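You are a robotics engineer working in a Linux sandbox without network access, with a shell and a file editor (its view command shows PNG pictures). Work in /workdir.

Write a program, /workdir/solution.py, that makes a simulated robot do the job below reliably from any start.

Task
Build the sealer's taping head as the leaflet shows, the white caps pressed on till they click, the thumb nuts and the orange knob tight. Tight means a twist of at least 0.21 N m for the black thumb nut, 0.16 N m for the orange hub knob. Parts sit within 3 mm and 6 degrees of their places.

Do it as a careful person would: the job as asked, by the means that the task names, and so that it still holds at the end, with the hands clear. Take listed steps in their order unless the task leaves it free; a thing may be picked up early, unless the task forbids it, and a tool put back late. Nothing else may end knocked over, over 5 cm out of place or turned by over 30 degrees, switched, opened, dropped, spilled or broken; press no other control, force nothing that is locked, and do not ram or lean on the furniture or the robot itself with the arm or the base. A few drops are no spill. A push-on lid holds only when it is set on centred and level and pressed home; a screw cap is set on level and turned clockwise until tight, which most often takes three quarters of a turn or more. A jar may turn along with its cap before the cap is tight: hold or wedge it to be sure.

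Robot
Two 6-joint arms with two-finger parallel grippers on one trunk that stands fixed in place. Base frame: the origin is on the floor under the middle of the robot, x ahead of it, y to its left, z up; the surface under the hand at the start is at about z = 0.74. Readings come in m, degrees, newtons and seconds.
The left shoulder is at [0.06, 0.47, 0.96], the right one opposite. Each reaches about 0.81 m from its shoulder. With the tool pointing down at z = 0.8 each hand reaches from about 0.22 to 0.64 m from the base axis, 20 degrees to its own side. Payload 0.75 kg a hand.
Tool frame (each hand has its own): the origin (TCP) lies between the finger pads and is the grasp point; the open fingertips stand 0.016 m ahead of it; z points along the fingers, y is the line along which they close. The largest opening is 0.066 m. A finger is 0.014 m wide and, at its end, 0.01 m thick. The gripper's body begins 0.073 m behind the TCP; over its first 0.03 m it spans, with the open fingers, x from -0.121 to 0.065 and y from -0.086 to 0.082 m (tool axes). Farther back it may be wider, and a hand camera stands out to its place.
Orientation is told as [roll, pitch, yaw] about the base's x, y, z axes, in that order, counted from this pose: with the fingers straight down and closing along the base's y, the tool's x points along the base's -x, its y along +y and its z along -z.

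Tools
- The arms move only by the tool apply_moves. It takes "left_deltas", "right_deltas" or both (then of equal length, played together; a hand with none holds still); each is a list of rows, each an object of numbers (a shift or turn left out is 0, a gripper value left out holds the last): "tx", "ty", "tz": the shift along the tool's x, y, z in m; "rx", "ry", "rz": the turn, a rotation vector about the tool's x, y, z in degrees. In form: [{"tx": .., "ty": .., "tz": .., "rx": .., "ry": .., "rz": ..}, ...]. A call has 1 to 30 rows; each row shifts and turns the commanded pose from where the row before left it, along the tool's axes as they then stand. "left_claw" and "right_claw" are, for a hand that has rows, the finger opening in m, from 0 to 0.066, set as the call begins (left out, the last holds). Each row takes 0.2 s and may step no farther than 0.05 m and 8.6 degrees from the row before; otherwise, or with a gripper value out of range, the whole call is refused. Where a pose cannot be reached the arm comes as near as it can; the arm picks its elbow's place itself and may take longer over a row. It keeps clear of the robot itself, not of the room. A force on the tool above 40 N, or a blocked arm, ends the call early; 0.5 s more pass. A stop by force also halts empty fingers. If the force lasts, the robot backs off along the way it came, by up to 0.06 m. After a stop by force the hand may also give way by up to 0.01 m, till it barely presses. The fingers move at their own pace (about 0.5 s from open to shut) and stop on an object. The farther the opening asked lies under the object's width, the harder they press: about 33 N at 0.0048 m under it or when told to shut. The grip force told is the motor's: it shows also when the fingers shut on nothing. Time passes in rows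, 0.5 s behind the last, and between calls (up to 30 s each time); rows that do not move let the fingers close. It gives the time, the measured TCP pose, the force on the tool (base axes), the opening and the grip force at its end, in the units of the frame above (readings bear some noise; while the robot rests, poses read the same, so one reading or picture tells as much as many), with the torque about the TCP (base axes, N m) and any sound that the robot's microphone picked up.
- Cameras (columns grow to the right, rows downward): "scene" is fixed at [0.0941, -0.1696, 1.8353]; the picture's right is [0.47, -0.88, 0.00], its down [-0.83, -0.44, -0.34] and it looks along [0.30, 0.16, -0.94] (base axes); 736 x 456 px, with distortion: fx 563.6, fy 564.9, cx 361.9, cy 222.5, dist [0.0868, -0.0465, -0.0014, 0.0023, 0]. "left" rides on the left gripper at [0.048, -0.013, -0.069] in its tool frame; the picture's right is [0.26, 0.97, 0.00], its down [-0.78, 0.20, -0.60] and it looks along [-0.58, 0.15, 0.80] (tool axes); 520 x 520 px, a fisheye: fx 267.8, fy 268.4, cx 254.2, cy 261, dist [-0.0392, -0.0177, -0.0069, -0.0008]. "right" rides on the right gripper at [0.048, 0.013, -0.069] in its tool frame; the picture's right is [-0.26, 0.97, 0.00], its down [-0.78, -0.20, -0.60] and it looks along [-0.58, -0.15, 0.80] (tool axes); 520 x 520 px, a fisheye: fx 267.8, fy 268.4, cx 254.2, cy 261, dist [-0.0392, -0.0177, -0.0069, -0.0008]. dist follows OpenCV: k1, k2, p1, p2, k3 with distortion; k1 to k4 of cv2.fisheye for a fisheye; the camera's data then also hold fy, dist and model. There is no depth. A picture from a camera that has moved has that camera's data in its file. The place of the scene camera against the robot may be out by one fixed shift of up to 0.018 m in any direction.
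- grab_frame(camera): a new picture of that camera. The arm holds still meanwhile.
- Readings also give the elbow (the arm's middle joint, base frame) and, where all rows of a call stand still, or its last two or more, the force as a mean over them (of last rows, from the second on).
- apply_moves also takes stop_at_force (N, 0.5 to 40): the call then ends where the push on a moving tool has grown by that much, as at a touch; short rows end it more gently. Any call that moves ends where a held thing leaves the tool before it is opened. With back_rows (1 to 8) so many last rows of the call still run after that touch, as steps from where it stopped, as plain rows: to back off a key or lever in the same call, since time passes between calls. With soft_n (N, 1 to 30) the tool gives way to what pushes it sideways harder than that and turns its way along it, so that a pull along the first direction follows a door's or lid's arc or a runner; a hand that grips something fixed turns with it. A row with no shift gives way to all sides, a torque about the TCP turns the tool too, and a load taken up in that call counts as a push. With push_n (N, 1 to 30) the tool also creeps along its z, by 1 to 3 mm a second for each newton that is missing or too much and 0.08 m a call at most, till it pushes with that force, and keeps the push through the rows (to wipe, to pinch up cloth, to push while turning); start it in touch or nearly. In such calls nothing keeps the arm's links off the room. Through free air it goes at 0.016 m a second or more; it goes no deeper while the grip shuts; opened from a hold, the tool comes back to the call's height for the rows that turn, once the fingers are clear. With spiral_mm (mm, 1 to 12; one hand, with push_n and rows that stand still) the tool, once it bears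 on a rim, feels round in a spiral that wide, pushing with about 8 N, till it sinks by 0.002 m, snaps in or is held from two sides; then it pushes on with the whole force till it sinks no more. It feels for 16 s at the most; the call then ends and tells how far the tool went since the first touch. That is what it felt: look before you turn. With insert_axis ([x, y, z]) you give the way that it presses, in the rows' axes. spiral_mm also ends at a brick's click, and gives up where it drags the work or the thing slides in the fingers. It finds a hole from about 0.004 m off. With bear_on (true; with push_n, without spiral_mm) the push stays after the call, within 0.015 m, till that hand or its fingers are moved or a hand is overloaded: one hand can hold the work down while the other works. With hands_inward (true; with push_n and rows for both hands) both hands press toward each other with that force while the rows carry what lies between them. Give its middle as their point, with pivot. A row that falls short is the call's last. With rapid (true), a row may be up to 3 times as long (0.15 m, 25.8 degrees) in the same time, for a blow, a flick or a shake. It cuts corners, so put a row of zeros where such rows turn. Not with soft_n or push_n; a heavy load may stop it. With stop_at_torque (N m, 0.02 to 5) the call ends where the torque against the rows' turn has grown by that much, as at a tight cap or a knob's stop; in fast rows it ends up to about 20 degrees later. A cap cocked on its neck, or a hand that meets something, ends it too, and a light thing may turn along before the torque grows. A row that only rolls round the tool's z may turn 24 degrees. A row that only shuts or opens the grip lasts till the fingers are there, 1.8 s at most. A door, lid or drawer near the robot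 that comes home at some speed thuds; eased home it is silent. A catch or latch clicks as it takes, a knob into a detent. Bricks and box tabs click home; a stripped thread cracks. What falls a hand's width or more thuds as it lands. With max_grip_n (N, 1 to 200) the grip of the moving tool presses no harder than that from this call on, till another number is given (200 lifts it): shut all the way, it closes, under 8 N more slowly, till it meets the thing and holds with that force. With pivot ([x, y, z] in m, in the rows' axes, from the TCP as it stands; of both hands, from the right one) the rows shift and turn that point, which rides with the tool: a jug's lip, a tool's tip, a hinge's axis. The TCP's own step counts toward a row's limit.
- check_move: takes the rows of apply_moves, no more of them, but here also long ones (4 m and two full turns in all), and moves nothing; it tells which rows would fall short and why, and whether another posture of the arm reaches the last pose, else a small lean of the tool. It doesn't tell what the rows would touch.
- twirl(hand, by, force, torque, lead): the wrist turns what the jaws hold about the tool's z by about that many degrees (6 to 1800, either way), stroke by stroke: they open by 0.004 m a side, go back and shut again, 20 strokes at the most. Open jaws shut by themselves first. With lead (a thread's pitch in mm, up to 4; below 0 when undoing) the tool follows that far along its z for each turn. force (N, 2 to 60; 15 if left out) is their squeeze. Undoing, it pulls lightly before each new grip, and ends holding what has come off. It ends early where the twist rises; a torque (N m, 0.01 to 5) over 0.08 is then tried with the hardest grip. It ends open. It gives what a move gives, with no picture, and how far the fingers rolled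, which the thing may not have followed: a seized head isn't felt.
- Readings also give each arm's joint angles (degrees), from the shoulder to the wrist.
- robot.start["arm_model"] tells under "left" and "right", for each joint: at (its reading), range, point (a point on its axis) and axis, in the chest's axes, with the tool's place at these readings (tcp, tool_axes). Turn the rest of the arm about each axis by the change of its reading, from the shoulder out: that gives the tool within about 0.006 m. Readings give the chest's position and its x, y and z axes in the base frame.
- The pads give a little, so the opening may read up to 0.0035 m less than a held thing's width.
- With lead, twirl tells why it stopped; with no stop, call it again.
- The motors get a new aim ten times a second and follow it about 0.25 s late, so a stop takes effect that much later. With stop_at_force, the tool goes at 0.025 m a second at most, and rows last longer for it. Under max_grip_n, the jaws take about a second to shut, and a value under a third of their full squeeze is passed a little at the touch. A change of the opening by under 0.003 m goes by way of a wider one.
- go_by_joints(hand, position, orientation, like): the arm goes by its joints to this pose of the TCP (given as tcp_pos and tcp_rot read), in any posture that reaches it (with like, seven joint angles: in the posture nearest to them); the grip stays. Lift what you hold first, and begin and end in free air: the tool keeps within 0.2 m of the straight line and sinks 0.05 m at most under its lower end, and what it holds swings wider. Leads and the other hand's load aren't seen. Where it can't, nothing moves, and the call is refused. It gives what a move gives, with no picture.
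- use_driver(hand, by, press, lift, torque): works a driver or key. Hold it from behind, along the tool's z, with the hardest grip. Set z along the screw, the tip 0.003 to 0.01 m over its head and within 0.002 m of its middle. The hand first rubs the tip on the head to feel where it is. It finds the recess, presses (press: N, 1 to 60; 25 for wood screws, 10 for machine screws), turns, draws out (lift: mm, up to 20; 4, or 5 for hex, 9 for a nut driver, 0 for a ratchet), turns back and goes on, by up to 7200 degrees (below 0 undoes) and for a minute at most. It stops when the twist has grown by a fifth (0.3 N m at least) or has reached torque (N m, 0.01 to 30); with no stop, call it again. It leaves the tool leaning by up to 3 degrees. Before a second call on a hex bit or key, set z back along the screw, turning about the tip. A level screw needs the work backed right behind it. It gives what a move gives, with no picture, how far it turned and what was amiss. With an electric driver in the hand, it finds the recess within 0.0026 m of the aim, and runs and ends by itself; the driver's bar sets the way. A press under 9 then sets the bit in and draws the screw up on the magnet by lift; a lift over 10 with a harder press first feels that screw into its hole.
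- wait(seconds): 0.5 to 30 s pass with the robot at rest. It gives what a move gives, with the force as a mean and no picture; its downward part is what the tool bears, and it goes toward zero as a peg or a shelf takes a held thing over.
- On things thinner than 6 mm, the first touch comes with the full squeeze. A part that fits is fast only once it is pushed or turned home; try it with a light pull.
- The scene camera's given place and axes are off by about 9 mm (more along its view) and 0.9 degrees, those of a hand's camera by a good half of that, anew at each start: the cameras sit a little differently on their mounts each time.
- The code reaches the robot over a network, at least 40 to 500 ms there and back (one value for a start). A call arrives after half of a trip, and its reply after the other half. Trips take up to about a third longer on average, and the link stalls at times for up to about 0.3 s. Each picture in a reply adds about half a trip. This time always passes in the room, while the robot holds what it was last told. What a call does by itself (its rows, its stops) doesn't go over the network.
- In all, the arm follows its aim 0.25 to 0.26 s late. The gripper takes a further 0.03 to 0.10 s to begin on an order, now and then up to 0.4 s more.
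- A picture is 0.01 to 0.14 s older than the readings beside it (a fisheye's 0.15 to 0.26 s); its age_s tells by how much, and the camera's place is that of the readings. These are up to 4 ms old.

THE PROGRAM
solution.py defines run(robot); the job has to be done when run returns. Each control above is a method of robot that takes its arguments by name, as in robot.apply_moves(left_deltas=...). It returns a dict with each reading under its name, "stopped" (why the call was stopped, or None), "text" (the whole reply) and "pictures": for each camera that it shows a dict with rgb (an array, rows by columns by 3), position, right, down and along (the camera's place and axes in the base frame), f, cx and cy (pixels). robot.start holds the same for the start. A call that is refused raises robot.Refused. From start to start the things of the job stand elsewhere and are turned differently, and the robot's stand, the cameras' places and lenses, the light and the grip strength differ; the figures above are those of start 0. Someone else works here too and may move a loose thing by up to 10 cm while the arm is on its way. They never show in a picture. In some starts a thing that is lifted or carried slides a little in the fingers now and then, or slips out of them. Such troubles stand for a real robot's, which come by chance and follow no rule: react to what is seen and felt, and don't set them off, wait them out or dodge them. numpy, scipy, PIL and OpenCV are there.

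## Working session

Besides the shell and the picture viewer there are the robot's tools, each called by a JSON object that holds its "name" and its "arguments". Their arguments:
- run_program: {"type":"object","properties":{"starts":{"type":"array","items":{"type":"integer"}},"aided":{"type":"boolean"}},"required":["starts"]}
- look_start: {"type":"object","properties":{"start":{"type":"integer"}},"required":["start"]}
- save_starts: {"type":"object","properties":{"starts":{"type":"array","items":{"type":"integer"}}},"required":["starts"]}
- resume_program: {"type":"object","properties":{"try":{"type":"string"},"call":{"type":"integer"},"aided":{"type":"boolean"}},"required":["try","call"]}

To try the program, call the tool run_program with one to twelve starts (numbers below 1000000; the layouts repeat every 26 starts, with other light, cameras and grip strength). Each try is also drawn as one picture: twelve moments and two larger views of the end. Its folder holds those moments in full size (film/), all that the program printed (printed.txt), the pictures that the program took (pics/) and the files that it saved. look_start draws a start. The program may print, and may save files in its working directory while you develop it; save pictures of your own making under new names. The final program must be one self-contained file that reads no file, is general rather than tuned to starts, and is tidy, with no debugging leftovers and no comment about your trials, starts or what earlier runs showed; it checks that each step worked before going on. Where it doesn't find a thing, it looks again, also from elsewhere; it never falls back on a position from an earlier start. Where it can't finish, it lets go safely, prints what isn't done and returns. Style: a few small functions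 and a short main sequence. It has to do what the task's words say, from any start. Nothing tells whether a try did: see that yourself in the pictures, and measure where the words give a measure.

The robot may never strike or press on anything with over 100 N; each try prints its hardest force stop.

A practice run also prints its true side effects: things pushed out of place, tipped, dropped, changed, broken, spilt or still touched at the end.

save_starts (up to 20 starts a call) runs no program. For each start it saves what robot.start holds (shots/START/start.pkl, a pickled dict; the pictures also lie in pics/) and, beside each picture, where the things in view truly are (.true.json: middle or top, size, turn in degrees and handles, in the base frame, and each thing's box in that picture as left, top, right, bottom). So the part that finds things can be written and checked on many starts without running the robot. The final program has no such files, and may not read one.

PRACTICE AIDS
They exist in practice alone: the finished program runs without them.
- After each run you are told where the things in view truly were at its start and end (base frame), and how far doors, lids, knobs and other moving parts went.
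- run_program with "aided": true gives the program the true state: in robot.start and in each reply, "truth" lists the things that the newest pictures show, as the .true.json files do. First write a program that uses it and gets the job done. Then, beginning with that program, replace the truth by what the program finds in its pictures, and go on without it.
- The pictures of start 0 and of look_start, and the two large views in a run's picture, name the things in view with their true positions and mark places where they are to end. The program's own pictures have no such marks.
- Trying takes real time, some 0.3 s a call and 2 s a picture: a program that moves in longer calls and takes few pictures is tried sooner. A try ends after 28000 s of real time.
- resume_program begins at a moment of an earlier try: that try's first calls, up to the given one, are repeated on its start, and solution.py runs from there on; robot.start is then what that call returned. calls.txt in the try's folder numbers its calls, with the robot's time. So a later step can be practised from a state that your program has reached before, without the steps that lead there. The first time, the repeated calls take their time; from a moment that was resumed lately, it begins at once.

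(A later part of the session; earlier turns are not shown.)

```bash
cd /workdir; cat src/j_skills.py src/k_main.py
```

```text
# ---------------------------------------------------------------- picking and placing

def pick(bench, move):
    """Looks at the thing from close by and grasps it; does not if it lies too far from where the move expects it."""
    arm, thing, views = move.arm, move.thing, []
    arm.fix, thing.T = np.eye(4), move.source
    lowest = put(thing.T @ move.grasp, finger_points(move.opening))[:, 2].min()
    clear = put(thing.T, thing.shape.rims[:, :3])[:, 2].max() - lowest
    for height in (70, 12):
        above = within_reach(arm.side, raised(thing.T @ move.grasp, clear + height))
        arm.slide(above, 18, still=4) if views else bench.go(arm, above, move.opening)
        views.append(arm.look())
        lean = .3 if thing.level else 3
        fit_things([thing], views, bench.scene, (3, 3, 1.5, lean, lean, 3), 10)
        if support([thing], views[-1:], bench.scene)[0] < .2:
            thing.T = move.source
            bench.phantoms.append(thing)
            raise Mishap(f'the {thing.kind} is not where it was')
    if length(thing.centre - put(move.source, thing.shape.centre)) > 6:
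        return False
    tool = thing.T @ move.grasp
    arm.settle(within_reach(arm.side, raised(tool, clear + 12)), 2)
    if not arm.descend(tool):
        raise Mishap(f'something is in the way of the fingers at the {thing.kind}')
    arm.settle(tool, 1.5, tries=2)
    arm.grasp(thing.kind)
    miss = inv(tool) @ arm.tool
    arm.held, arm.source = thing, thing.T
    arm.grip = inv(move.grasp @ pose(miss[:3, 3] * (1, 0, 1), spin(spin_of(miss[:3, :3]) * (0, 1, 0))))
    return True


def put_down(bench, arm, target):
    """Sets the held thing on the table."""
    thing = arm.held
    bench.go(arm, raised(target, 25) @ inv(arm.grip))
    arm.check_grip(arm.look())
    if arm.descend(raised(target, 6) @ inv(arm.grip)):
        arm.slide(raised(arm.tool, target[2, 3] - (arm.tool @ arm.grip)[2, 3] - 1), 3, free=False)
    arm.let_go()
    thing.T, thing.level = resting(thing.kind, thing.centre[:2], rest_of(thing.T)), True
    arm.rise(40)


def set_aside(bench, arm):
    """Puts the held thing down, as it is held, at a free place or else where it came from."""
    thing, grasp, terrain = arm.held, inv(arm.grip), bench.terrain(arm.held)
    thing.T = arm.tool @ arm.grip
    targets = [resting(thing.kind, spot, yaw @ rest_of(thing.T)) for spot in bench.spots(thing) for yaw in YAWS]
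    costs = [grasp_costs([arm], terrain, Thing(thing.kind, T), (T @ grasp)[None], 30, [arm.gap + 8])[0].min() for T in targets]
    put_down(bench, arm, [*targets, arm.source][np.argmin([*costs, 6])])


def on_seat(seat, arm):
    """The held thing's foot in the seat's frame."""
    return (inv(seat.T) @ arm.tool @ arm.grip)[:3, 3]


def aim_at(bench, arm, seat, offset):
    """Brings the held thing right over its post, by sight; offset is its pose on the seat when it is let go."""
    def at(height):
        return raised(seat.T @ offset, height - offset[2, 3]) @ inv(arm.grip)

    top = max(seat.entry, bench.terrain(arm.held).height_under(put(seat.T @ offset, arm.held.shape.skin)) + offset[2, 3])
    arm.fix, views = np.eye(4), []
    bench.go(arm, at(top + 26))
    for _ in range(4):
        before = on_seat(seat, arm)
        views.append(bench.look_at_work(arm))
        bench.measure_swings(views, seat.hosts if seat.kind in ('link', 'cap') else [])
        if len(views) > 1 and length(on_seat(seat, arm) - before) < 1.3:
            break
        arm.slide(at(top + 12), 5, still=4)
    holes = put(arm.grip, [(solid.x, solid.y, 0) for solid in arm.held.shape.solids if solid.colour == 'hole'])
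    if top > seat.entry + 6:
        arm.settle(at(top + 5), 1.5, holes)
    if not arm.descend(at(seat.entry + 4)):
        return False
    arm.settle(at(seat.entry + 4), .8, holes, 4)
    return True


def slip_on(arm, seat, width):
    """Lowers the held thing's hole onto the post below it, feeling round by this width if it does not go."""
    arm.slide(raised(arm.tool, seat.entry - 6 - on_seat(seat, arm)[2]), 3, free=False)
    if on_seat(seat, arm)[2] > seat.entry - 3:
        arm.feel_for_post(width)
    x, y, z = on_seat(seat, arm)
    return z < seat.entry - 2 and np.hypot(x, y * ('arm' not in seat.hosts[0].kind) / 1) < 4


def start_thread(arm, seat, width):
    """Sets the held screw on the post below it and turns it till the thread holds it."""
    arm.push(7)
    if width:
        arm.feel_for_post(width)
    start, axis = raised(arm.tool, -2.5), pose((arm.tool @ arm.grip)[:3, 3])
    if length(on_seat(seat, arm)[:2]) > 4:
        return False
    arm.follow([axis @ pose(rot=turn('z', yaw)) @ inv(axis) @ start for yaw in np.linspace(0, -45, 7)], free=False)
    return arm.is_held_down()


def lower(arm, seat, drop):
    """Slides the held thing down its post; feels round once if it sticks on the way."""
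    felt = False
    while (before := on_seat(seat, arm)[2]) > drop + 1.5:
        arm.slide(raised(arm.tool, max(-16, drop - 1 - before)), 5, free=False, still=1)
        if on_seat(seat, arm)[2] > before - 2:
            if felt or before < drop + 5:
                break
            arm.feel_for_post(3)
            felt = True


def put_on(bench, arm, seat, offset):
    """Puts the held thing on its post and lets go of it."""
    thing = arm.held
    for width in (0, 3, 3, 4) if seat.kind in SCREWS else (3, 4, 6):
        if aim_at(bench, arm, seat, offset) and (start_thread if seat.kind in SCREWS else slip_on)(arm, seat, width):
            break
        arm.rise(25)
    else:
        raise Mishap(f'the {seat.kind} did not go onto its post')
    if seat.kind not in SCREWS:
        lower(arm, seat, offset[2, 3])
    arm.let_go()
    return thing


def examine(bench, arm, seat, thing, most):
    """Rises and looks whether the thing is on its seat, and no higher than most; tells whether it is."""
    arm.rise(75)
    arm.set_gap(66)
    views, viewpoints = [bench.look_at_work(arm)], bench.tour(seat.T[:3, 3])
    seat.part.T = seat.T @ pose(rot=turn('z', seat.yaw_of(thing.T) * (seat.kind not in ('cover', 'link'))))
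    bench.scene = [other for other in bench.scene if other not in (thing, seat.part)] + [seat.part]
    if seat.swings:
        bench.inspect_swings(views, 1)
    bench.forget(seat.part)
    for extra in (0, 2):
        views += [bench.look_at_work(arm) for arm in islice(viewpoints, extra)]
        found = Thing(seat.kind, seat.part.T)
        found.support = search_fit([found], views, bench.scene, (.7, .7, 3, 1.5, 1.5, 2), found.T,
                                   [raised(np.eye(4), height) for height in np.arange(4, seat.entry + 14, 4)])
        rims = found.shape.rims[:, :3]
        lifted = (put(found.T, rims) - put(seat.part.T, rims))[:, 2].max()
        bench.report = inv(seat.part.T) @ found.T, lifted, found.support
        if found.support > .28 and lifted < most - .7:
            break
    if found.support > .2:
        bench.scene.append(seat.part if lifted < most else found)
    return seat.part in bench.scene


# ---------------------------------------------------------------- making parts fast

# How a screw is turned: the hold, the opening between strokes, the grip force and the twist that proves it tight.
TURNING = {
    'nut': (Hold(27.2, [(0, 0, 14, ahead, cost) for ahead, cost in ((8, 0), (11, .3), (14, .9))], ALL_ROUND, 45, True), 37, 20, .33),
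    'knob': (Hold(35.2, [(0, 0, 17, ahead, ahead / 20) for ahead in (4, 8, 12)], ALL_ROUND, 50, True), 49, 14, .28)}
PRESSING = Hold(0, [(0, 0, 12.1, 24, 0)], ALL_ROUND, 25, True)
PINCHING = {
    'axle': Hold(9.8, [(AXLE_AT, 0, 45, 4, 0)], (0, 15, -15, 30, -30, 180, 195, 165, 210, 150), 40, False),
    'cap': Hold(17.8, [(AXLE_AT, 0, 64.5, ahead, 0) for ahead in (12, 14)], (0, 15, -15, 30, -30, 180, 195, 165, 210, 150), 30, False)}


def reach_for(bench, arm, tool, gap):
    """Brings the empty hand down to a pose at the work, corrected by a look from above."""
    arm.fix = np.eye(4)
    bench.go(arm, raised(tool, 40), max(gap, 45))
    bench.look_at_work(arm)
    arm.slide(raised(tool, 24), gap=gap)
    arm.settle(raised(tool, 24), 2)
    if not arm.descend(tool):
        raise Mishap('something is in the way of the fingers')
    arm.settle(tool, 1)


def press_home(bench, seat):
    """Presses on a cap with the shut fingertips till it clicks."""
    arm, tool = best_grasp(bench.arms, bench.terrain(seat.part), seat.part, PRESSING, 0)
    tips = put(tool, finger_points(0))
    tips = tips[tips[:, 2] < tips[:, 2].min() + 1].mean(0)
    reach_for(bench, arm, pose(put(seat.T, (0, 0, 18)) - tips) @ tool, 0)
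    clicks = arm.clicks
    arm.push(34)
    seat.done = arm.clicks > clicks
    return arm


def turn_once(arm, seat, tools, force, **options):
    """One stroke clockwise and back; gives whether it got to its end and the twist there. With no force it is idle."""
    opening, axis = TURNING[seat.kind][1], put(inv(tools[0]), [put(seat.T, (0, 0, 12))])
    if force:
        arm.grasp(seat.kind, force)
    arrived, twist = arm.follow(tools[1:], free=False, still=2, **options), arm.twist
    arm.set_gap(opening)
    reached = np.argmax((tools[:, :3, :3] * arm.tool[:3, :3]).sum((1, 2)))
    arm.follow(tools[reached::-1])
    arm.settle(tools[0], 1.2, axis)
    return arrived, twist, 15 * reached


def tighten(bench, seat):
    """Turns a screw in strokes till the fingers, which can bear more than the twist asked for, slip on it."""
    hold, opening, force, proof = TURNING[seat.kind]
    arm, tools = best_stroke(bench.arms, bench.terrain(seat.part), seat.part, hold, opening)
    reach_for(bench, arm, tools[0], opening)
    turned, heed_from, idle = 0, 0, turn_once(arm, seat, tools[:3], 0)[1]
    while turned < 13 * 360 and not seat.done:
        stop = {'stop_at_torque': .35} if turned >= heed_from else {}
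        arrived, twist, angle = turn_once(arm, seat, tools, force, **stop)
        turned += max(angle, 30)
        if not arrived or twist > proof:
            seat.done = turn_once(arm, seat, tools[:3], force)[1] - idle > proof
            heed_from = turned + 200 * (angle > 45)
    return arm


def centre_swings(bench):
    """Turns the swing arms to the middle of their travel, by pinching their axles or the caps on them."""
    for _ in range(7):
        with suppress(Mishap):
            bench.inspect_swings([], 2)
            seat = max(bench.seats[:2], key=lambda seat: abs(seat.yaw_of(seat.part.T)))
            astray = np.radians(abs(seat.yaw_of(seat.part.T))) * AXLE_AT
            if astray < 1.6:
                return
            hold = PINCHING['cap' if any(other.kind == 'cap' and other.done for other in bench.seats) else 'axle']
            gap = hold.width + 2 * astray + 14
            arm, tool = best_grasp(bench.arms, bench.terrain(), Thing(seat.kind, seat.T), hold, gap)
            reach_for(bench, arm, tool, gap)
            arm.set_gap(0, max_grip_n=200)
            arm.set_gap(hold.width + 12)
            seat.part.T = seat.T
    raise Unfinished('the swing arms could not be set to the middle of their travel')


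# ---------------------------------------------------------------- the job

def is_shut_in(bench, thing, newcomer):
    """Whether the newcomer would touch the thing or keep the fingers from it."""
    gap = newcomer.shape.distance(put(inv(newcomer.T) @ thing.T, thing.shape.skin[::5])).min()
    return gap < 6 or gap < 90 and bench.planner(thing, newcomers=[newcomer]).effort > bench.planner(thing).effort + 1.5


def next_move(bench, seat, cleared):
    """The next move toward filling the seat: one that clears the way, or else one of a part that belongs there."""
    def plan(thing, without=None):
        return bench.planner(thing, without).onto(seat.T, seat.entry, bench.spots(thing))

    def nearness(other):
        return min(other.shape.distance(put(inv(other.T), place)) for place in (move.thing.centre, seat.part.centre))

    move = min(map(plan, bench.loose(seat.kind)), key=lambda move: move.cost + length(move.thing.centre - seat.T[:3, 3]) / 400)
    others = sorted((other for other in bench.scene if other.loose and other not in (move.thing, *cleared)), key=nearness)
    in_the_way = [other for other in others if is_shut_in(bench, other, seat.part)]
    if np.isinf(move.cost):
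        in_the_way += sorted(others[:4], key=lambda other: plan(move.thing, other).cost)
    for other in in_the_way:
        away = bench.planner(other).away(bench.spots(other))
        if np.isfinite(away.cost):
            return away
    return move


def carry_out(bench, move, seat):
    """Makes one move, and tells whether the thing was picked up. Till it has worked, the thing's place is in doubt."""
    bench.in_doubt = move
    if np.isinf(move.cost):
        raise Mishap(f'the hands cannot get the {seat.kind} to its place')
    picked, clicks = pick(bench, move), move.arm.clicks
    if picked and not move.final:
        put_down(bench, move.arm, move.target)
    elif picked:
        put_on(bench, move.arm, seat, inv(seat.T) @ move.target)
        if not examine(bench, move.arm, seat, move.thing, height_allowed(seat)):
            raise Mishap(f'the {seat.kind} is not down on its post')
        seat.done = seat.kind not in SCREWS and (seat.kind != 'cap' or move.arm.clicks > clicks)
    bench.in_doubt = None
    return picked


def height_allowed(seat):
    """How far above its seat a part may stand: one that is still to be made fast, at the top of its post."""
    return seat.entry + 3.5 if seat.kind in (*SCREWS, 'cap') and not seat.done else 3.3


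def make_fast(bench, seat):
    """Presses a cap home or tightens a screw, and looks whether it is down."""
    arm = press_home(bench, seat) if seat.kind == 'cap' else tighten(bench, seat)
    seat.done &= examine(bench, arm, seat, seat.part, height_allowed(seat))


def recover(bench, seat):
    """After a move has gone wrong: empties the hand and finds out where the thing is."""
    arm, thing = bench.in_doubt.arm, bench.in_doubt.thing
    if arm and arm.held and arm.grips(thing.kind):
        set_aside(bench, arm)
    elif arm and arm.held:
        arm.let_go()
    bench.forget(thing)
    if arm and thing.kind == seat.kind and length((thing.centre - seat.part.centre)[:2]) < 12:
        examine(bench, arm, seat, thing, height_allowed(seat))
        seat.done = seat.part in bench.scene and seat.kind not in (*SCREWS, 'cap')
    if seat.part not in bench.scene:
        bench.search_near(thing.centre)
    bench.in_doubt = None


def fit_part(bench, seat):
    """Brings a part to its seat and makes it fast there."""
    cleared, trouble = [], 'it took too many moves'
    for _ in range(18):
        try:
            if bench.in_doubt:
                recover(bench, seat)
            elif seat.part in bench.scene:
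                make_fast(bench, seat)
            else:
                move = next_move(bench, seat, cleared)
                if carry_out(bench, move, seat) and move.thing.kind != seat.kind:
                    cleared.append(move.thing)
        except Mishap as mishap:
            trouble = mishap
            for arm in bench.arms:
                arm.bad_poses.append(arm.tool)
        if seat.done:
            for arm in bench.arms:
                arm.bad_poses = []
            return
    raise Unfinished(f'the {seat.kind} could not be fitted: {trouble}')


def stand_back(bench):
    """Puts down what is held and takes both hands away from the work."""
    for arm in bench.arms:
        for step in (lambda: arm.held and set_aside(bench, arm), lambda: bench.park(arm), lambda: bench.park(arm)):
            with suppress(Mishap):
                step()


def run(robot):
    bench = Bench(robot)
    try:
        bench.survey()
        for seat in bench.seats:
            if seat.kind in ('link', 'brass roller'):
                centre_swings(bench)
            fit_part(bench, seat)
        centre_swings(bench)
        print('The taping head is built.')
    except (Mishap, Unfinished) as trouble:
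        left = ', '.join(seat.kind for seat in bench.seats if not seat.done) or 'nothing' if bench.seats else 'all parts'
        print(f'Not finished, because {trouble}. Not fitted: {left}.')
    finally:
        stand_back(bench)
```

```bash
cd /workdir; cat src/a_base.py src/b_parts.py src/c_view.py
```

```text
"""Builds the sealer's taping head. Lengths are in mm and angles in degrees throughout."""
from collections import namedtuple
from contextlib import suppress
from itertools import islice

import cv2
import numpy as np
from scipy.optimize import least_squares
from scipy.spatial.transform import Rotation

cv2.setNumThreads(1)


# ---------------------------------------------------------------- poses

def pose(xyz=(0, 0, 0), rot=np.eye(3)):
    T = np.eye(4)
    T[:3, :3], T[:3, 3] = rot, xyz
    return T


def turn(axes, degrees):
    return Rotation.from_euler(axes, degrees, degrees=True).as_matrix()


def spin(vector):
    return Rotation.from_rotvec(vector, degrees=True).as_matrix()


def spin_of(rot):
    return Rotation.from_matrix(rot).as_rotvec(degrees=True)


def inv(T):
    return pose(-T[:3, :3].T @ T[:3, 3], T[:3, :3].T)


def put(T, points):
    return np.asarray(points) @ T[:3, :3].T + T[:3, 3]


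def length(v):
    return np.sqrt(np.square(v).sum(-1))


def unit(v):
    return v / np.maximum(length(v), 1e-9)[..., None]


def ramp(x, zero, one):
    return np.clip((x - zero) / (one - zero), 0, 1)


def grid(*ranges):
    return np.stack(np.meshgrid(*ranges, indexing='ij'), -1).astype(np.float32)


# ---------------------------------------------------------------- shapes

# An upright prism: the rectangle of half sizes hx, hy around (x, y), grown by the radius r.
Solid = namedtuple('Solid', 'colour r z0 z1 x y hx hy yaw', defaults=(0, 0, 0, 0, 0))
FLUSH = ('hole', 'bush', 'core')
CORNERS = np.array([(1, 1), (-1, 1), (-1, -1), (1, -1), (1, 1)])


def outline(solid, step):
    """Points round a prism's cross-section and their outward normals, in the prism's own axes."""
    corners, points, normals = CORNERS * (solid.hx, solid.hy), [], []
    for k in range(4):
        n = int(round(np.pi / 2 * solid.r / step))
        angle = (k + (np.arange(n) + .5) / max(n, 1)) * np.pi / 2
        normals.append(np.c_[np.cos(angle), np.sin(angle)])
        points.append(corners[k] + solid.r * normals[-1])
        n = int(length(corners[k + 1] - corners[k]) / step)
        along = (np.arange(n)[:, None] + .5) / max(n, 1)
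        normals.append(np.tile(np.roll([(0, 1), (-1, 0), (0, -1), (1, 0)], -k, 0)[0], (n, 1)))
        points.append(corners[k] * (1 - along) + corners[k + 1] * along + solid.r * normals[-1])
    return np.vstack(points), np.vstack(normals)


def surface(solid, step=2):
    """Points all over a prism, in its own axes."""
    ring = outline(solid, min(step, solid.r))[0]
    face = grid(*(np.arange(-half, half, step) for half in (solid.hx + solid.r, solid.hy + solid.r))).reshape(-1, 2)
    face = face[length(np.maximum(abs(face) - (solid.hx, solid.hy), 0)) < solid.r]
    levels = np.linspace(solid.z0, solid.z1, int((solid.z1 - solid.z0) / step) + 2)
    return np.vstack([np.c_[points, np.full(len(points), z)]
                      for points, heights in ((ring, levels), (face, levels[[0, -1]])) for z in heights])


class Shape:
    """A rigid body made of prisms, with sample points on its rims and along its rounded sides."""

    def __init__(self, *solids):
        self.solids = solids
        self.frames = np.array([pose((s.x, s.y, 0), turn('z', s.yaw)) for s in solids])
        self.sizes = np.array([(s.r, s.z0, s.z1, s.hx, s.hy) for s in solids], float)
        self.flush = np.array([s.colour in FLUSH for s in solids])
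        self.colours = np.array([s.colour for s in solids])
        rims, sides = [], []
        for k, (s, frame) in enumerate(zip(solids, self.frames)):
            points, normals = outline(s, np.clip((s.r + max(s.hx, s.hy)) / 8, 1.2, 4))
            ones, rot = np.ones(len(points)), frame[:3, :3]
            for z, up in ((s.z1, 1), (s.z0, -1)):
                rims.append(np.c_[put(frame, np.c_[points, z * ones]), normals @ rot.T[:2], up * ones, k * ones])
            for sx, sy in {tuple(c * np.sign((s.hx, s.hy))) for c in CORNERS} if not self.flush[k] else ():
                sides += [(*put(frame, (sx * s.hx, sy * s.hy, z)), *sx * rot[:2, 0], *sy * rot[:2, 1], way, k)
                          for z in np.arange(s.z0 + 1.5, s.z1 - 1, 2) for way in (-1, 1)]
        self.rims, self.sides = np.vstack(rims), np.array(sides).reshape(-1, 9)
        low, high = self.rims[:, :3].min(0), self.rims[:, :3].max(0)
        self.centre, self.radius = (low + high) / 2, length(high - low) / 2
        self.skin = np.vstack([put(frame, surface(s)) for s, frame in zip(solids, self.frames) if s.colour not in FLUSH])
        for s in solids:
            if s.colour == 'hole' and s.r > 10:
                self.skin = self.skin[length(self.skin[:, :2]) > s.r]

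    def distance(self, points):
        """How far the points are from the body, below zero inside it."""
        least = np.inf
        for (r, z0, z1, hx, hy), frame in zip(self.sizes[~self.flush], self.frames[~self.flush]):
            local = put(inv(frame), points)
            across = abs(local[..., :2]) - (hx, hy)
            across = length(np.maximum(across, 0)) + np.minimum(across.max(-1), 0) - r
            along = np.maximum(z0 - local[..., 2], local[..., 2] - z1)
            outside = np.hypot(np.maximum(across, 0), np.maximum(along, 0))
            least = np.minimum(least, outside + np.minimum(np.maximum(across, along), 0))
        return least

    def probes(self, rot):
        """For the body turned by rot: low points just inside its parts of the main colour, and points beside it."""
        points, side, up, owner = np.split(self.rims, (3, 6, 7), 1)
        owner = owner[:, 0].astype(int)
        main, depth = self.colours[owner] == self.colours[0], np.diff(self.sizes[owner, 1:3]) * up * (0, 0, 1)
        inside, outside = (np.vstack([(points + step * side - d)[main] for d in (unit(depth), depth / 3)]) for step in (-2, 5))
        outside = np.vstack([outside, (points - 3 * side + 6 * unit(depth))[main]])
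        beside = abs(np.vstack([side[main], side[main], unit(depth)[main]]) @ rot[2]) < .75
        inside, outside = inside @ rot.T, outside[beside & (self.distance(outside) > 3)] @ rot.T
        if self.colours[0] == 'steel':
            inside = inside[inside[:, 2] > inside[:, 2].max() - 4]
        top = (points @ rot[2]).min() + 66
        return [np.random.default_rng(0).permutation(a[a[:, 2] < top])[:80] for a in (inside, outside)]

    def edges(self, eye):
        """The edge points that face the eye: place, outward normal, prism, and whether it is an outline."""
        points, side, up, owner = np.split(self.rims, (3, 6, 7), 1)
        owner, sight = owner[:, 0].astype(int), eye - points
        face, flank = sight[:, 2] * up[:, 0] > 0, ((sight * side).sum(1) > 0) & ~self.flush[owner]
        normals = unit(np.cross(sight, np.cross((0, 0, 1), side)))
        normals *= np.sign((normals * np.where(face[:, None], side, up * (0, 0, 1))).sum(1))[:, None]
        rims = [a[face | flank] for a in (points, normals, owner, face != flank)]
        centres, first, second, way, owner = np.split(self.sides, (3, 5, 7, 8), 1)
        owner, sight = owner[:, 0].astype(int), eye[:2] - centres[:, :2]
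        radius = self.sizes[owner, 0]
        angle = np.arctan2(sight[:, 1], sight[:, 0]) + way[:, 0] * np.arccos(np.minimum(radius / length(sight), 1))
        normals = np.c_[np.cos(angle), np.sin(angle), 0 * angle]
        keep = (radius < length(sight)) & ((normals[:, :2] * first).sum(1) >= 0) & ((normals[:, :2] * second).sum(1) >= 0)
        sides = [a[keep] for a in (centres + radius[:, None] * normals, normals, owner, keep)]
        return [np.concatenate(pair) for pair in zip(rims, sides)]

    def hides(self, eye, points, owner=-1):
        """Which of the points lie behind or inside the body, seen from the eye."""
        r, z0, z1, hx, hy = self.sizes.T[..., None]
        start = np.einsum('kji,kj->ki', self.frames[:, :3, :3], eye - self.frames[:, :3, 3])[:, None]
        way = (points - eye) @ self.frames[:, :3, :3]
        slab = (np.array([z0 + .3, z1 - .3]) - start[..., 2]) / (way[..., 2] + 1e-9)
        enter, leave = np.maximum(slab.min(0), 0), np.minimum(slab.max(0), 1)
        half, start, way = np.stack([hx, hy], -1), start[..., :2], way[..., :2]
        scaled = way / (half + r[..., None]) ** 2
        nearest = np.clip(-(start * scaled).sum(-1) / ((way * scaled).sum(-1) + 1e-9), enter, leave)
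        inside = length(np.maximum(abs(start + nearest[..., None] * way) - half, 0)) < r - .3
        other = np.arange(len(r))[:, None] != owner
        return ((enter < leave) & inside & other)[~self.flush].any(0)


class Thing:
    """A body of one of the known kinds at a pose in the base frame."""

    def __init__(self, kind, T):
        self.kind, self.T, self.loose, self.support, self.level = kind, T, kind not in FURNITURE, 0, False

    @property
    def shape(self):
        return SHAPES[self.kind]

    @property
    def centre(self):
        return put(self.T, self.shape.centre)


# ---------------------------------------------------------------- the parts, each with z = 0 at its foot

TABLE = 740
POSTS = [(38, 134), (38, -134), (-39, 12)]
AXLES = [(37, 58), (27, 0), (33, -58)]
PIVOTS = [(-15, 100), (-15, -100)]
MAST = (135, -30)
AXLE_AT, BLACK_PIN_AT, BLUE_PIN_AT, LINK_HOLE_AT = 85, -32, 34.5, 103


def roller(colour, radius, height, bore, *more):
    return Shape(Solid(colour, radius, 0, height), Solid('hole', bore, 0, height), *more)


def rubber_roller(colour):
    return Shape(Solid(colour, 24, 1.2, 48.8), Solid('bush', 10.4, 0, 50), Solid('hole', 5.6, 0, 50))


def swing_arm(colour, pin):
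    tail = min(pin, 0)
    return Shape(Solid(colour, 8.9, 0, 5.8, (AXLE_AT + tail) / 2, 0, (AXLE_AT - tail) / 2),
                 Solid(colour, 10.9, 0, 55.8), Solid('hole', 5.8, 0, 55.8),
                 Solid('steel', 4.9, 6, 57.6, AXLE_AT), Solid('steel', 2.7, 58, 65.6, AXLE_AT),
                 Solid('steel', 5.8, 6, 13.8, pin), Solid('steel', 2.9, 14, 28.5, pin))


SHAPES = {
    'plate': Shape(
        Solid('yellow', 8, 12.3, 15.8, 0, 0, 47, 142), Solid('grey', 1, 0, 11.8, 0, 0, 49, 179),
        Solid('grey', 8, 12, 15.8, 102, -30, 46, 14), Solid('steel', 3.8, 16, 91.5, *MAST),
        *(Solid('steel', 3.8, 16, 87.7, *at) for at in POSTS),
        *(Solid('steel', 3.9, 16, 71.6, *at) for at in AXLES),
        *(Solid('steel', 4.9, 16, 71.7, *at) for at in PIVOTS),
        *(Solid('steel', 2.4, 16, 25.4, x, side * y) for x, y in ((-28, 74.5), (-43.5, 99.5)) for side in (1, -1)),
        *(Solid('steel', 2, 16, 20.2, 3, side * 160.5, 6, 13.5) for side in (1, -1))),
    'board': Shape(Solid('wood', .5, 0, 9.5, 0, 0, 164, 99),
                   *(Solid('wood', 2.6, 9.5, 27.5, x, y) for x in (0, 66, 132) for y in (-66, 0, 66) if x or y > 0)),
    'leaflet': Shape(Solid('white', .5, 0, 1, 0, 0, 149.5, 209.5)),
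    'rack': Shape(*(Solid('white', 1, 0, 15.3, x, 0, 6, 84) for x in (65, -65)), Solid('white', .5, 0, 4, 0, 0, 60, 11.3)),
    'cover': Shape(
        Solid('yellow', 8, 0, 3.8, 0, 0, 47, 142), Solid('ruddy', 6, 4, 16, 10), Solid('ruddy', 10.9, 16, 33.6, 10),
        Solid('bush', 1, 3.5, 3.9, -27, -79, 12, 33), *(Solid('hole', 4.6, 0, 3.8, *at) for at in POSTS)),
    'roll': Shape(Solid('brown', 57.9, 0, 48), Solid('core', 40.5, 0, 48), Solid('hole', 37.6, 0, 48)),
    'hub': Shape(Solid('black', 44.9, 0, 3.6), Solid('black', 10.9, 3.6, 65.4), Solid('hole', 4.4, 0, 65.4),
                 *(Solid('black', 2, 3.6, 45.2, *turn('z', a)[:2, 0] * 22, 13, 0, a) for a in (90, 210, 330))),
    'black arm': swing_arm('black', BLACK_PIN_AT),
    'blue arm': swing_arm('blue', BLUE_PIN_AT),
    'link': Shape(Solid('grey', 8.9, 0, 8.8, 0, 0, LINK_HOLE_AT),
                  *(Solid('hole', 4.2, 0, 8.8, side * LINK_HOLE_AT) for side in (1, -1))),
    'red roller': rubber_roller('red'),
    'black roller': rubber_roller('black'),
    'brass roller': roller('brass', 13.8, 53.3, 4.7),
    'white roller': roller('white', 11.9, 53.6, 4.6),
    'knob': Shape(Solid('orange', 17, 7, 19), Solid('orange', 9.4, 0, 7), Solid('hole', 4.3, 0, 19),
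                  *(Solid('orange', 6, 7, 18.2, *turn('z', a)[:2, 0] * 13.4) for a in range(0, 360, 60))),
    'nut': Shape(Solid('black', 13.6, 6.5, 15.7), Solid('black', 8.9, 0, 6.5), Solid('hole', 4.2, 0, 15.7)),
    'cap': Shape(Solid('white', 8.9, 0, 12.1), Solid('hole', 3.6, 0, 8)),
    'tube': roller('steel', 7.9, 59.6, 4.4)}


# ---------------------------------------------------------------- pictures

TABLE_RGB = np.array([96., 116., 100.])


def colour_tables():
    """For each named colour, how well each of 64**3 white-balanced RGB values fits it."""
    rgb = np.indices((64, 64, 64)).reshape(3, -1).T.astype(np.float32) * 4 + 2
    hue, saturation, value = cv2.cvtColor(rgb[None], cv2.COLOR_RGB2HSV)[0].T
    light = rgb.mean(1) + 5
    warmth, greenness = (rgb[:, 0] - rgb[:, 2]) / light, (rgb[:, 1] - rgb[:, ::2].mean(1)) / light
    dark, neutral = ramp(light, 62, 48), ramp(greenness, .12, .08)

    def near(middle, half):
        return ramp(abs((hue - middle + 180) % 360 - 180), half + 5, half)

    tables = {
        'green': ramp(abs(warmth + .02), .16, .1) * (1 - neutral) * (1 - dark),
        'yellow': near(52, 9) * ramp(saturation, .5, .65) * ramp(value, 70, 110),
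        'brass': near(50, 16) * ramp(saturation, .4, .52) * ramp(value, 25, 40),
        'red': near(3, 10) * ramp(saturation, .45, .6) * ramp(value, 40, 60),
        'orange': near(21, 6) * ramp(saturation, .58, .7) * ramp(value, 80, 120),
        'blue': near(222, 15) * ramp(saturation, .2, .35) * ramp(value, 30, 45),
        'wood': near(31, 8) * ramp(saturation, .25, .33) * ramp(saturation, .68, .58) * ramp(value, 60, 85),
        'brown': np.maximum(ramp(warmth, .05, .14) * ramp(light, 150, 125), dark) * ramp(abs(warmth - .2), .45, .35),
        'black': np.maximum(ramp(light, 100, 80) * neutral, dark) * ramp(abs(warmth) * light, 24, 14),
        'white': ramp(light, 70, 110) * ramp(abs(warmth), .42, .3) * neutral,
        'grey': ramp(light, 55, 75) * ramp(abs(warmth), .35, .22) * neutral,
        'steel': 1 + 0 * value, 'hole': 1 + 0 * value}
    tables.update(bush=tables['white'], core=tables['wood'], ruddy=np.maximum(tables['red'], tables['orange']))
    shaded = {'black': np.maximum(ramp(light, 90, 70) * ramp(warmth, .05, .2), ramp(light, 130, 110) * neutral),
              'white': ramp(light, 40, 55) * neutral * ramp(abs(warmth), .5, .35)}
    return tables, {name: np.maximum(table, .8 * shaded.get(name, 0)) for name, table in tables.items()}


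# The second set also allows for shadow and for light cast by the yellow plates.
COLOURS, LENIENT = colour_tables()


class View:
    """A white-balanced picture of a hand's fisheye camera and the camera's pose T."""

    def __init__(self, picture, gain=np.ones(3)):
        self.lens = [np.array(v, np.float32) for v in (
            (picture['f'], picture['fy']), (picture['cx'], picture['cy']), picture['dist'])]
        self.T = pose(1000 * np.array(picture['position']), np.array([picture[k] for k in ('right', 'down', 'along')]).T)
        self.T[:3, :3] = spin(spin_of(self.T[:3, :3]))
        rgb = np.ascontiguousarray(picture['rgb'])
        hue, saturation, value = cv2.split(cv2.cvtColor(rgb, cv2.COLOR_RGB2HSV))
        table = (hue > 45) & (hue < 100) & (saturation > 20) & (value > 45)
        self.gain = TABLE_RGB / np.median(rgb[table], 0) if table.mean() > .02 else gain
        self.rgb = cv2.GaussianBlur(rgb * self.gain.astype(np.float32), (0, 0), .6)
        self.code = np.minimum(self.rgb / 4, 63).astype(np.int32) @ np.array((4096, 64, 1), np.int32)
        self.lit = np.zeros(rgb.shape[:2], np.uint8)
        self.lit[5:-5, 5:-5] = cv2.circle(self.lit.copy(), tuple(map(int, self.lens[1])), 270, 1, -1)[5:-5, 5:-5]
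        self.clear = self.lit

    @property
    def eye(self):
        return self.T[:3, 3]

    def pixels(self, points):
        focus, centre, k = self.lens
        local = ((points - self.eye) @ self.T[:3, :3]).astype(np.float32)
        radius = np.hypot(local[..., 0], local[..., 1]) + 1e-6
        angle = np.minimum(np.arctan2(radius, local[..., 2]), 1.4)
        a2 = angle * angle
        scale = angle * (1 + a2 * (k[0] + a2 * (k[1] + a2 * (k[2] + a2 * k[3])))) / radius
        return local[..., :2] * scale[..., None] * focus + centre

    def at(self, image, pixels):
        index = np.clip(np.rint(pixels), 0, np.array(image.shape[1::-1]) - 1).astype(np.int32)
        return image[index[..., 1], index[..., 0]]

    def blank(self, bodies, margin):
        """Leaves the convex hulls of these sets of points, and nothing else, out of all measurements."""
        self.clear = self.lit.copy()
        for points in bodies:
            hull = cv2.convexHull(np.rint(self.pixels(points)).astype(np.int32))
            cv2.fillConvexPoly(self.clear, hull, 0)
            cv2.polylines(self.clear, [hull], True, 0, 2 * margin)


# Edge points of a model, and for each the picture's edges across it: their offsets in pixels and strengths.
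Trace = namedtuple('Trace', 'points normals scale offsets strengths')


def visible_edges(view, thing, scene):
    """The thing's edge points that no other thing of the scene and no finger hides."""
    eye = put(inv(thing.T), view.eye)
    points, normals, owner, outer = thing.shape.edges(eye)
    seen = ~thing.shape.hides(eye, points, owner)
    points, normals = put(thing.T, points), normals @ thing.T[:3, :3].T
    seen &= view.at(view.clear, view.pixels(points)) > 0
    sight = thing.centre - view.eye
    for other in scene:
        apart = other.centre - view.eye
        apart = length(apart - sight * np.clip(apart @ sight / (sight @ sight), 0, 1))
        if other is not thing and apart < other.shape.radius + thing.shape.radius:
            back = inv(other.T)
            seen[seen] = ~other.shape.hides(put(back, view.eye), put(back, points[seen]))
    return points[seen], normals[seen], thing.shape.colours[owner[seen]], outer[seen]


def trace(view, points, normals, colours, outer, reach):
    """Looks for the edges of the right colour in the picture, up to reach pixels to both sides of each point."""
    if not len(points):
        return Trace(points, normals, np.ones(0), *np.zeros((2, 0, 2 * reach + 1)))
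    pixels = view.pixels(points)
    along = unit(view.pixels(points + .3 * np.cross(unit(points - view.eye), normals)) - pixels)
    across = along[:, ::-1] * np.float32((1, -1))
    scale = ((view.pixels(points + .3 * normals) - pixels) * across).sum(1) / .3
    across *= np.sign(scale)[:, None]
    steps = np.arange(-reach - 4, reach + 3, dtype=np.float32)
    line = pixels[:, None] + steps[:, None] * across[:, None]
    one, two = (cv2.remap(view.rgb, line[:, 2:] + side * along[:, None], None, cv2.INTER_LINEAR) for side in (-.7, .7))
    change = (one + two)[:, 2:] - (one + two)[:, :-2]
    slope, skew = length(change) / 4, length(one - two)[:, 2:-2] / 1.4
    before, peak, after = slope[:, :-2], slope[:, 1:-1], slope[:, 2:]
    offsets = steps[4:-2] + np.clip((after - before) / (2 * (2 * peak - before - after) + 1e-6), -.5, .5)
    grain = 2 + length(one[:, 2:-2]) / 70
    strengths = (peak >= before) * (peak > after) * peak ** 2 / (peak ** 2 + 2 * skew ** 2 + grain ** 2)
    code, (strict, member) = view.at(view.code, line), np.empty((2, *line.shape[:2]), np.float32)
    for colour in set(colours):
        own = colours == colour
        strict[own], member[own] = COLOURS[colour][code[own]], LENIENT[colour][code[own]]
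    inside = np.maximum(member[:, 2:-4], .8 * member[:, :-6])
    plain, hole = np.isin(colours, ('steel', 'hole'))[:, None], (colours == 'hole')[:, None]
    strengths *= np.where(plain, .7, inside * np.where(outer[:, None], 1 - .7 * strict[:, 6:], .6 * member[:, 6:]))
    strengths *= (~hole | (change[:, 1:-1].sum(-1) > 0)) * view.at(view.clear, line[:, 4:-2])
    return Trace(points, normals, abs(scale), offsets, strengths)


def match(found, expected, blur):
    """For each point the edge that best fits the expected offset: how far it is from that, and its weight."""
    miss = found.offsets - expected[:, None]
    weight = found.strengths / (1 + (miss / blur) ** 2) ** 2
    rows, best = np.arange(len(miss)), weight.argmax(1)
    return miss[rows, best], weight[rows, best]


def align(look, frame, spread, reach):
    """The rigid motion that brings a model onto its edges in the pictures.

    look(motion, reach) traces the moved model. The motion is about the given frame, whose three shifts and
    three turns are expected to stay within spread. Also gives the motion's six numbers and their information."""
    x, prior = np.zeros(6), np.diag(np.array(spread, float) ** -2)
    motion, information = np.eye(4), prior
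    for span in [r for r in (40, 20, 10, 5) if r < reach * 1.4] + [3, 2]:
        found = look(motion, span)
        normals, arms = found.normals @ frame[:3, :3], put(inv(frame), found.points) - x[:3]
        slopes = np.c_[normals, np.radians(np.cross(arms, normals))] * found.scale[:, None]
        step = np.zeros(6)
        for blur in span * np.array((1, .7, .5, .5)):
            miss, weight = match(found, slopes @ step, blur)
            weighted = slopes.T * weight / (1 + blur ** 2 / 2)
            information = weighted @ slopes + prior
            step += np.linalg.solve(information, weighted @ miss - prior @ (x + step))
        x += step
        motion = frame @ pose(x[:3], spin(x[3:])) @ inv(frame)
    return motion, x, information


def traced(things, views, scene, reach):
    traces = [trace(view, *visible_edges(view, thing, scene), reach) for view in views for thing in things]
    return Trace(*map(np.concatenate, zip(*traces)))


def fit_things(things, views, scene, spread, reach, frame=None):
    """Moves things, as one body, to where the pictures show them; about the first's centre unless a frame is given."""
    starts = [thing.T for thing in things]

    def look(motion, span):
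        for thing, start in zip(things, starts):
            thing.T = motion @ start
        return traced(things, views, scene, span)

    motion = align(look, pose(things[0].centre) if frame is None else frame, spread, reach)[0]
    for thing, start in zip(things, starts):
        thing.T = motion @ start


def search_fit(things, views, scene, spread, frame, offsets, doubt=.93):
    """Fits things from where they are and from the most promising offsets (in the frame); keeps the best fit."""
    starts = [thing.T for thing in things]

    def shifted(offset):
        for thing, start in zip(things, starts):
            thing.T = frame @ offset @ inv(frame) @ start
        return things

    fits = []
    for k, offset in enumerate([np.eye(4)] + sorted(offsets, key=lambda o: -support(shifted(o), views, scene, 5)[0])[:3]):
        fit_things(shifted(offset), views, scene, spread, 10, frame)
        fits.append((*support(things, views, scene), doubt if k else 1, [thing.T for thing in things]))
    score, _, _, best = max(fits, key=lambda fit: fit[0] * fit[1] ** .5 * fit[2])
    for thing, T in zip(things, best):
        thing.T = T
    return score


def fit_camera(view, things, scene, spread, reach):
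    """Moves the camera to where the things, as the picture shows them, put it."""
    edges = [np.concatenate(part) for part in zip(*(visible_edges(view, thing, scene) for thing in things))]
    start = view.T

    def look(motion, span):
        view.T = inv(motion) @ start
        found = trace(view, *edges, span)
        return found._replace(points=put(motion, found.points), normals=found.normals @ motion[:3, :3].T)

    motion, _, information = align(look, pose(view.eye), spread, reach)
    view.T = inv(motion) @ start
    return information


def support(things, views, scene, reach=2):
    """How well the pictures bear out the things' edges (0 to 1), and how many edge points they show."""
    found = traced(things, views, scene, reach)
    count = len(found.points)
    return match(found, np.zeros(count), reach)[1].sum() / (count + 5), count
```

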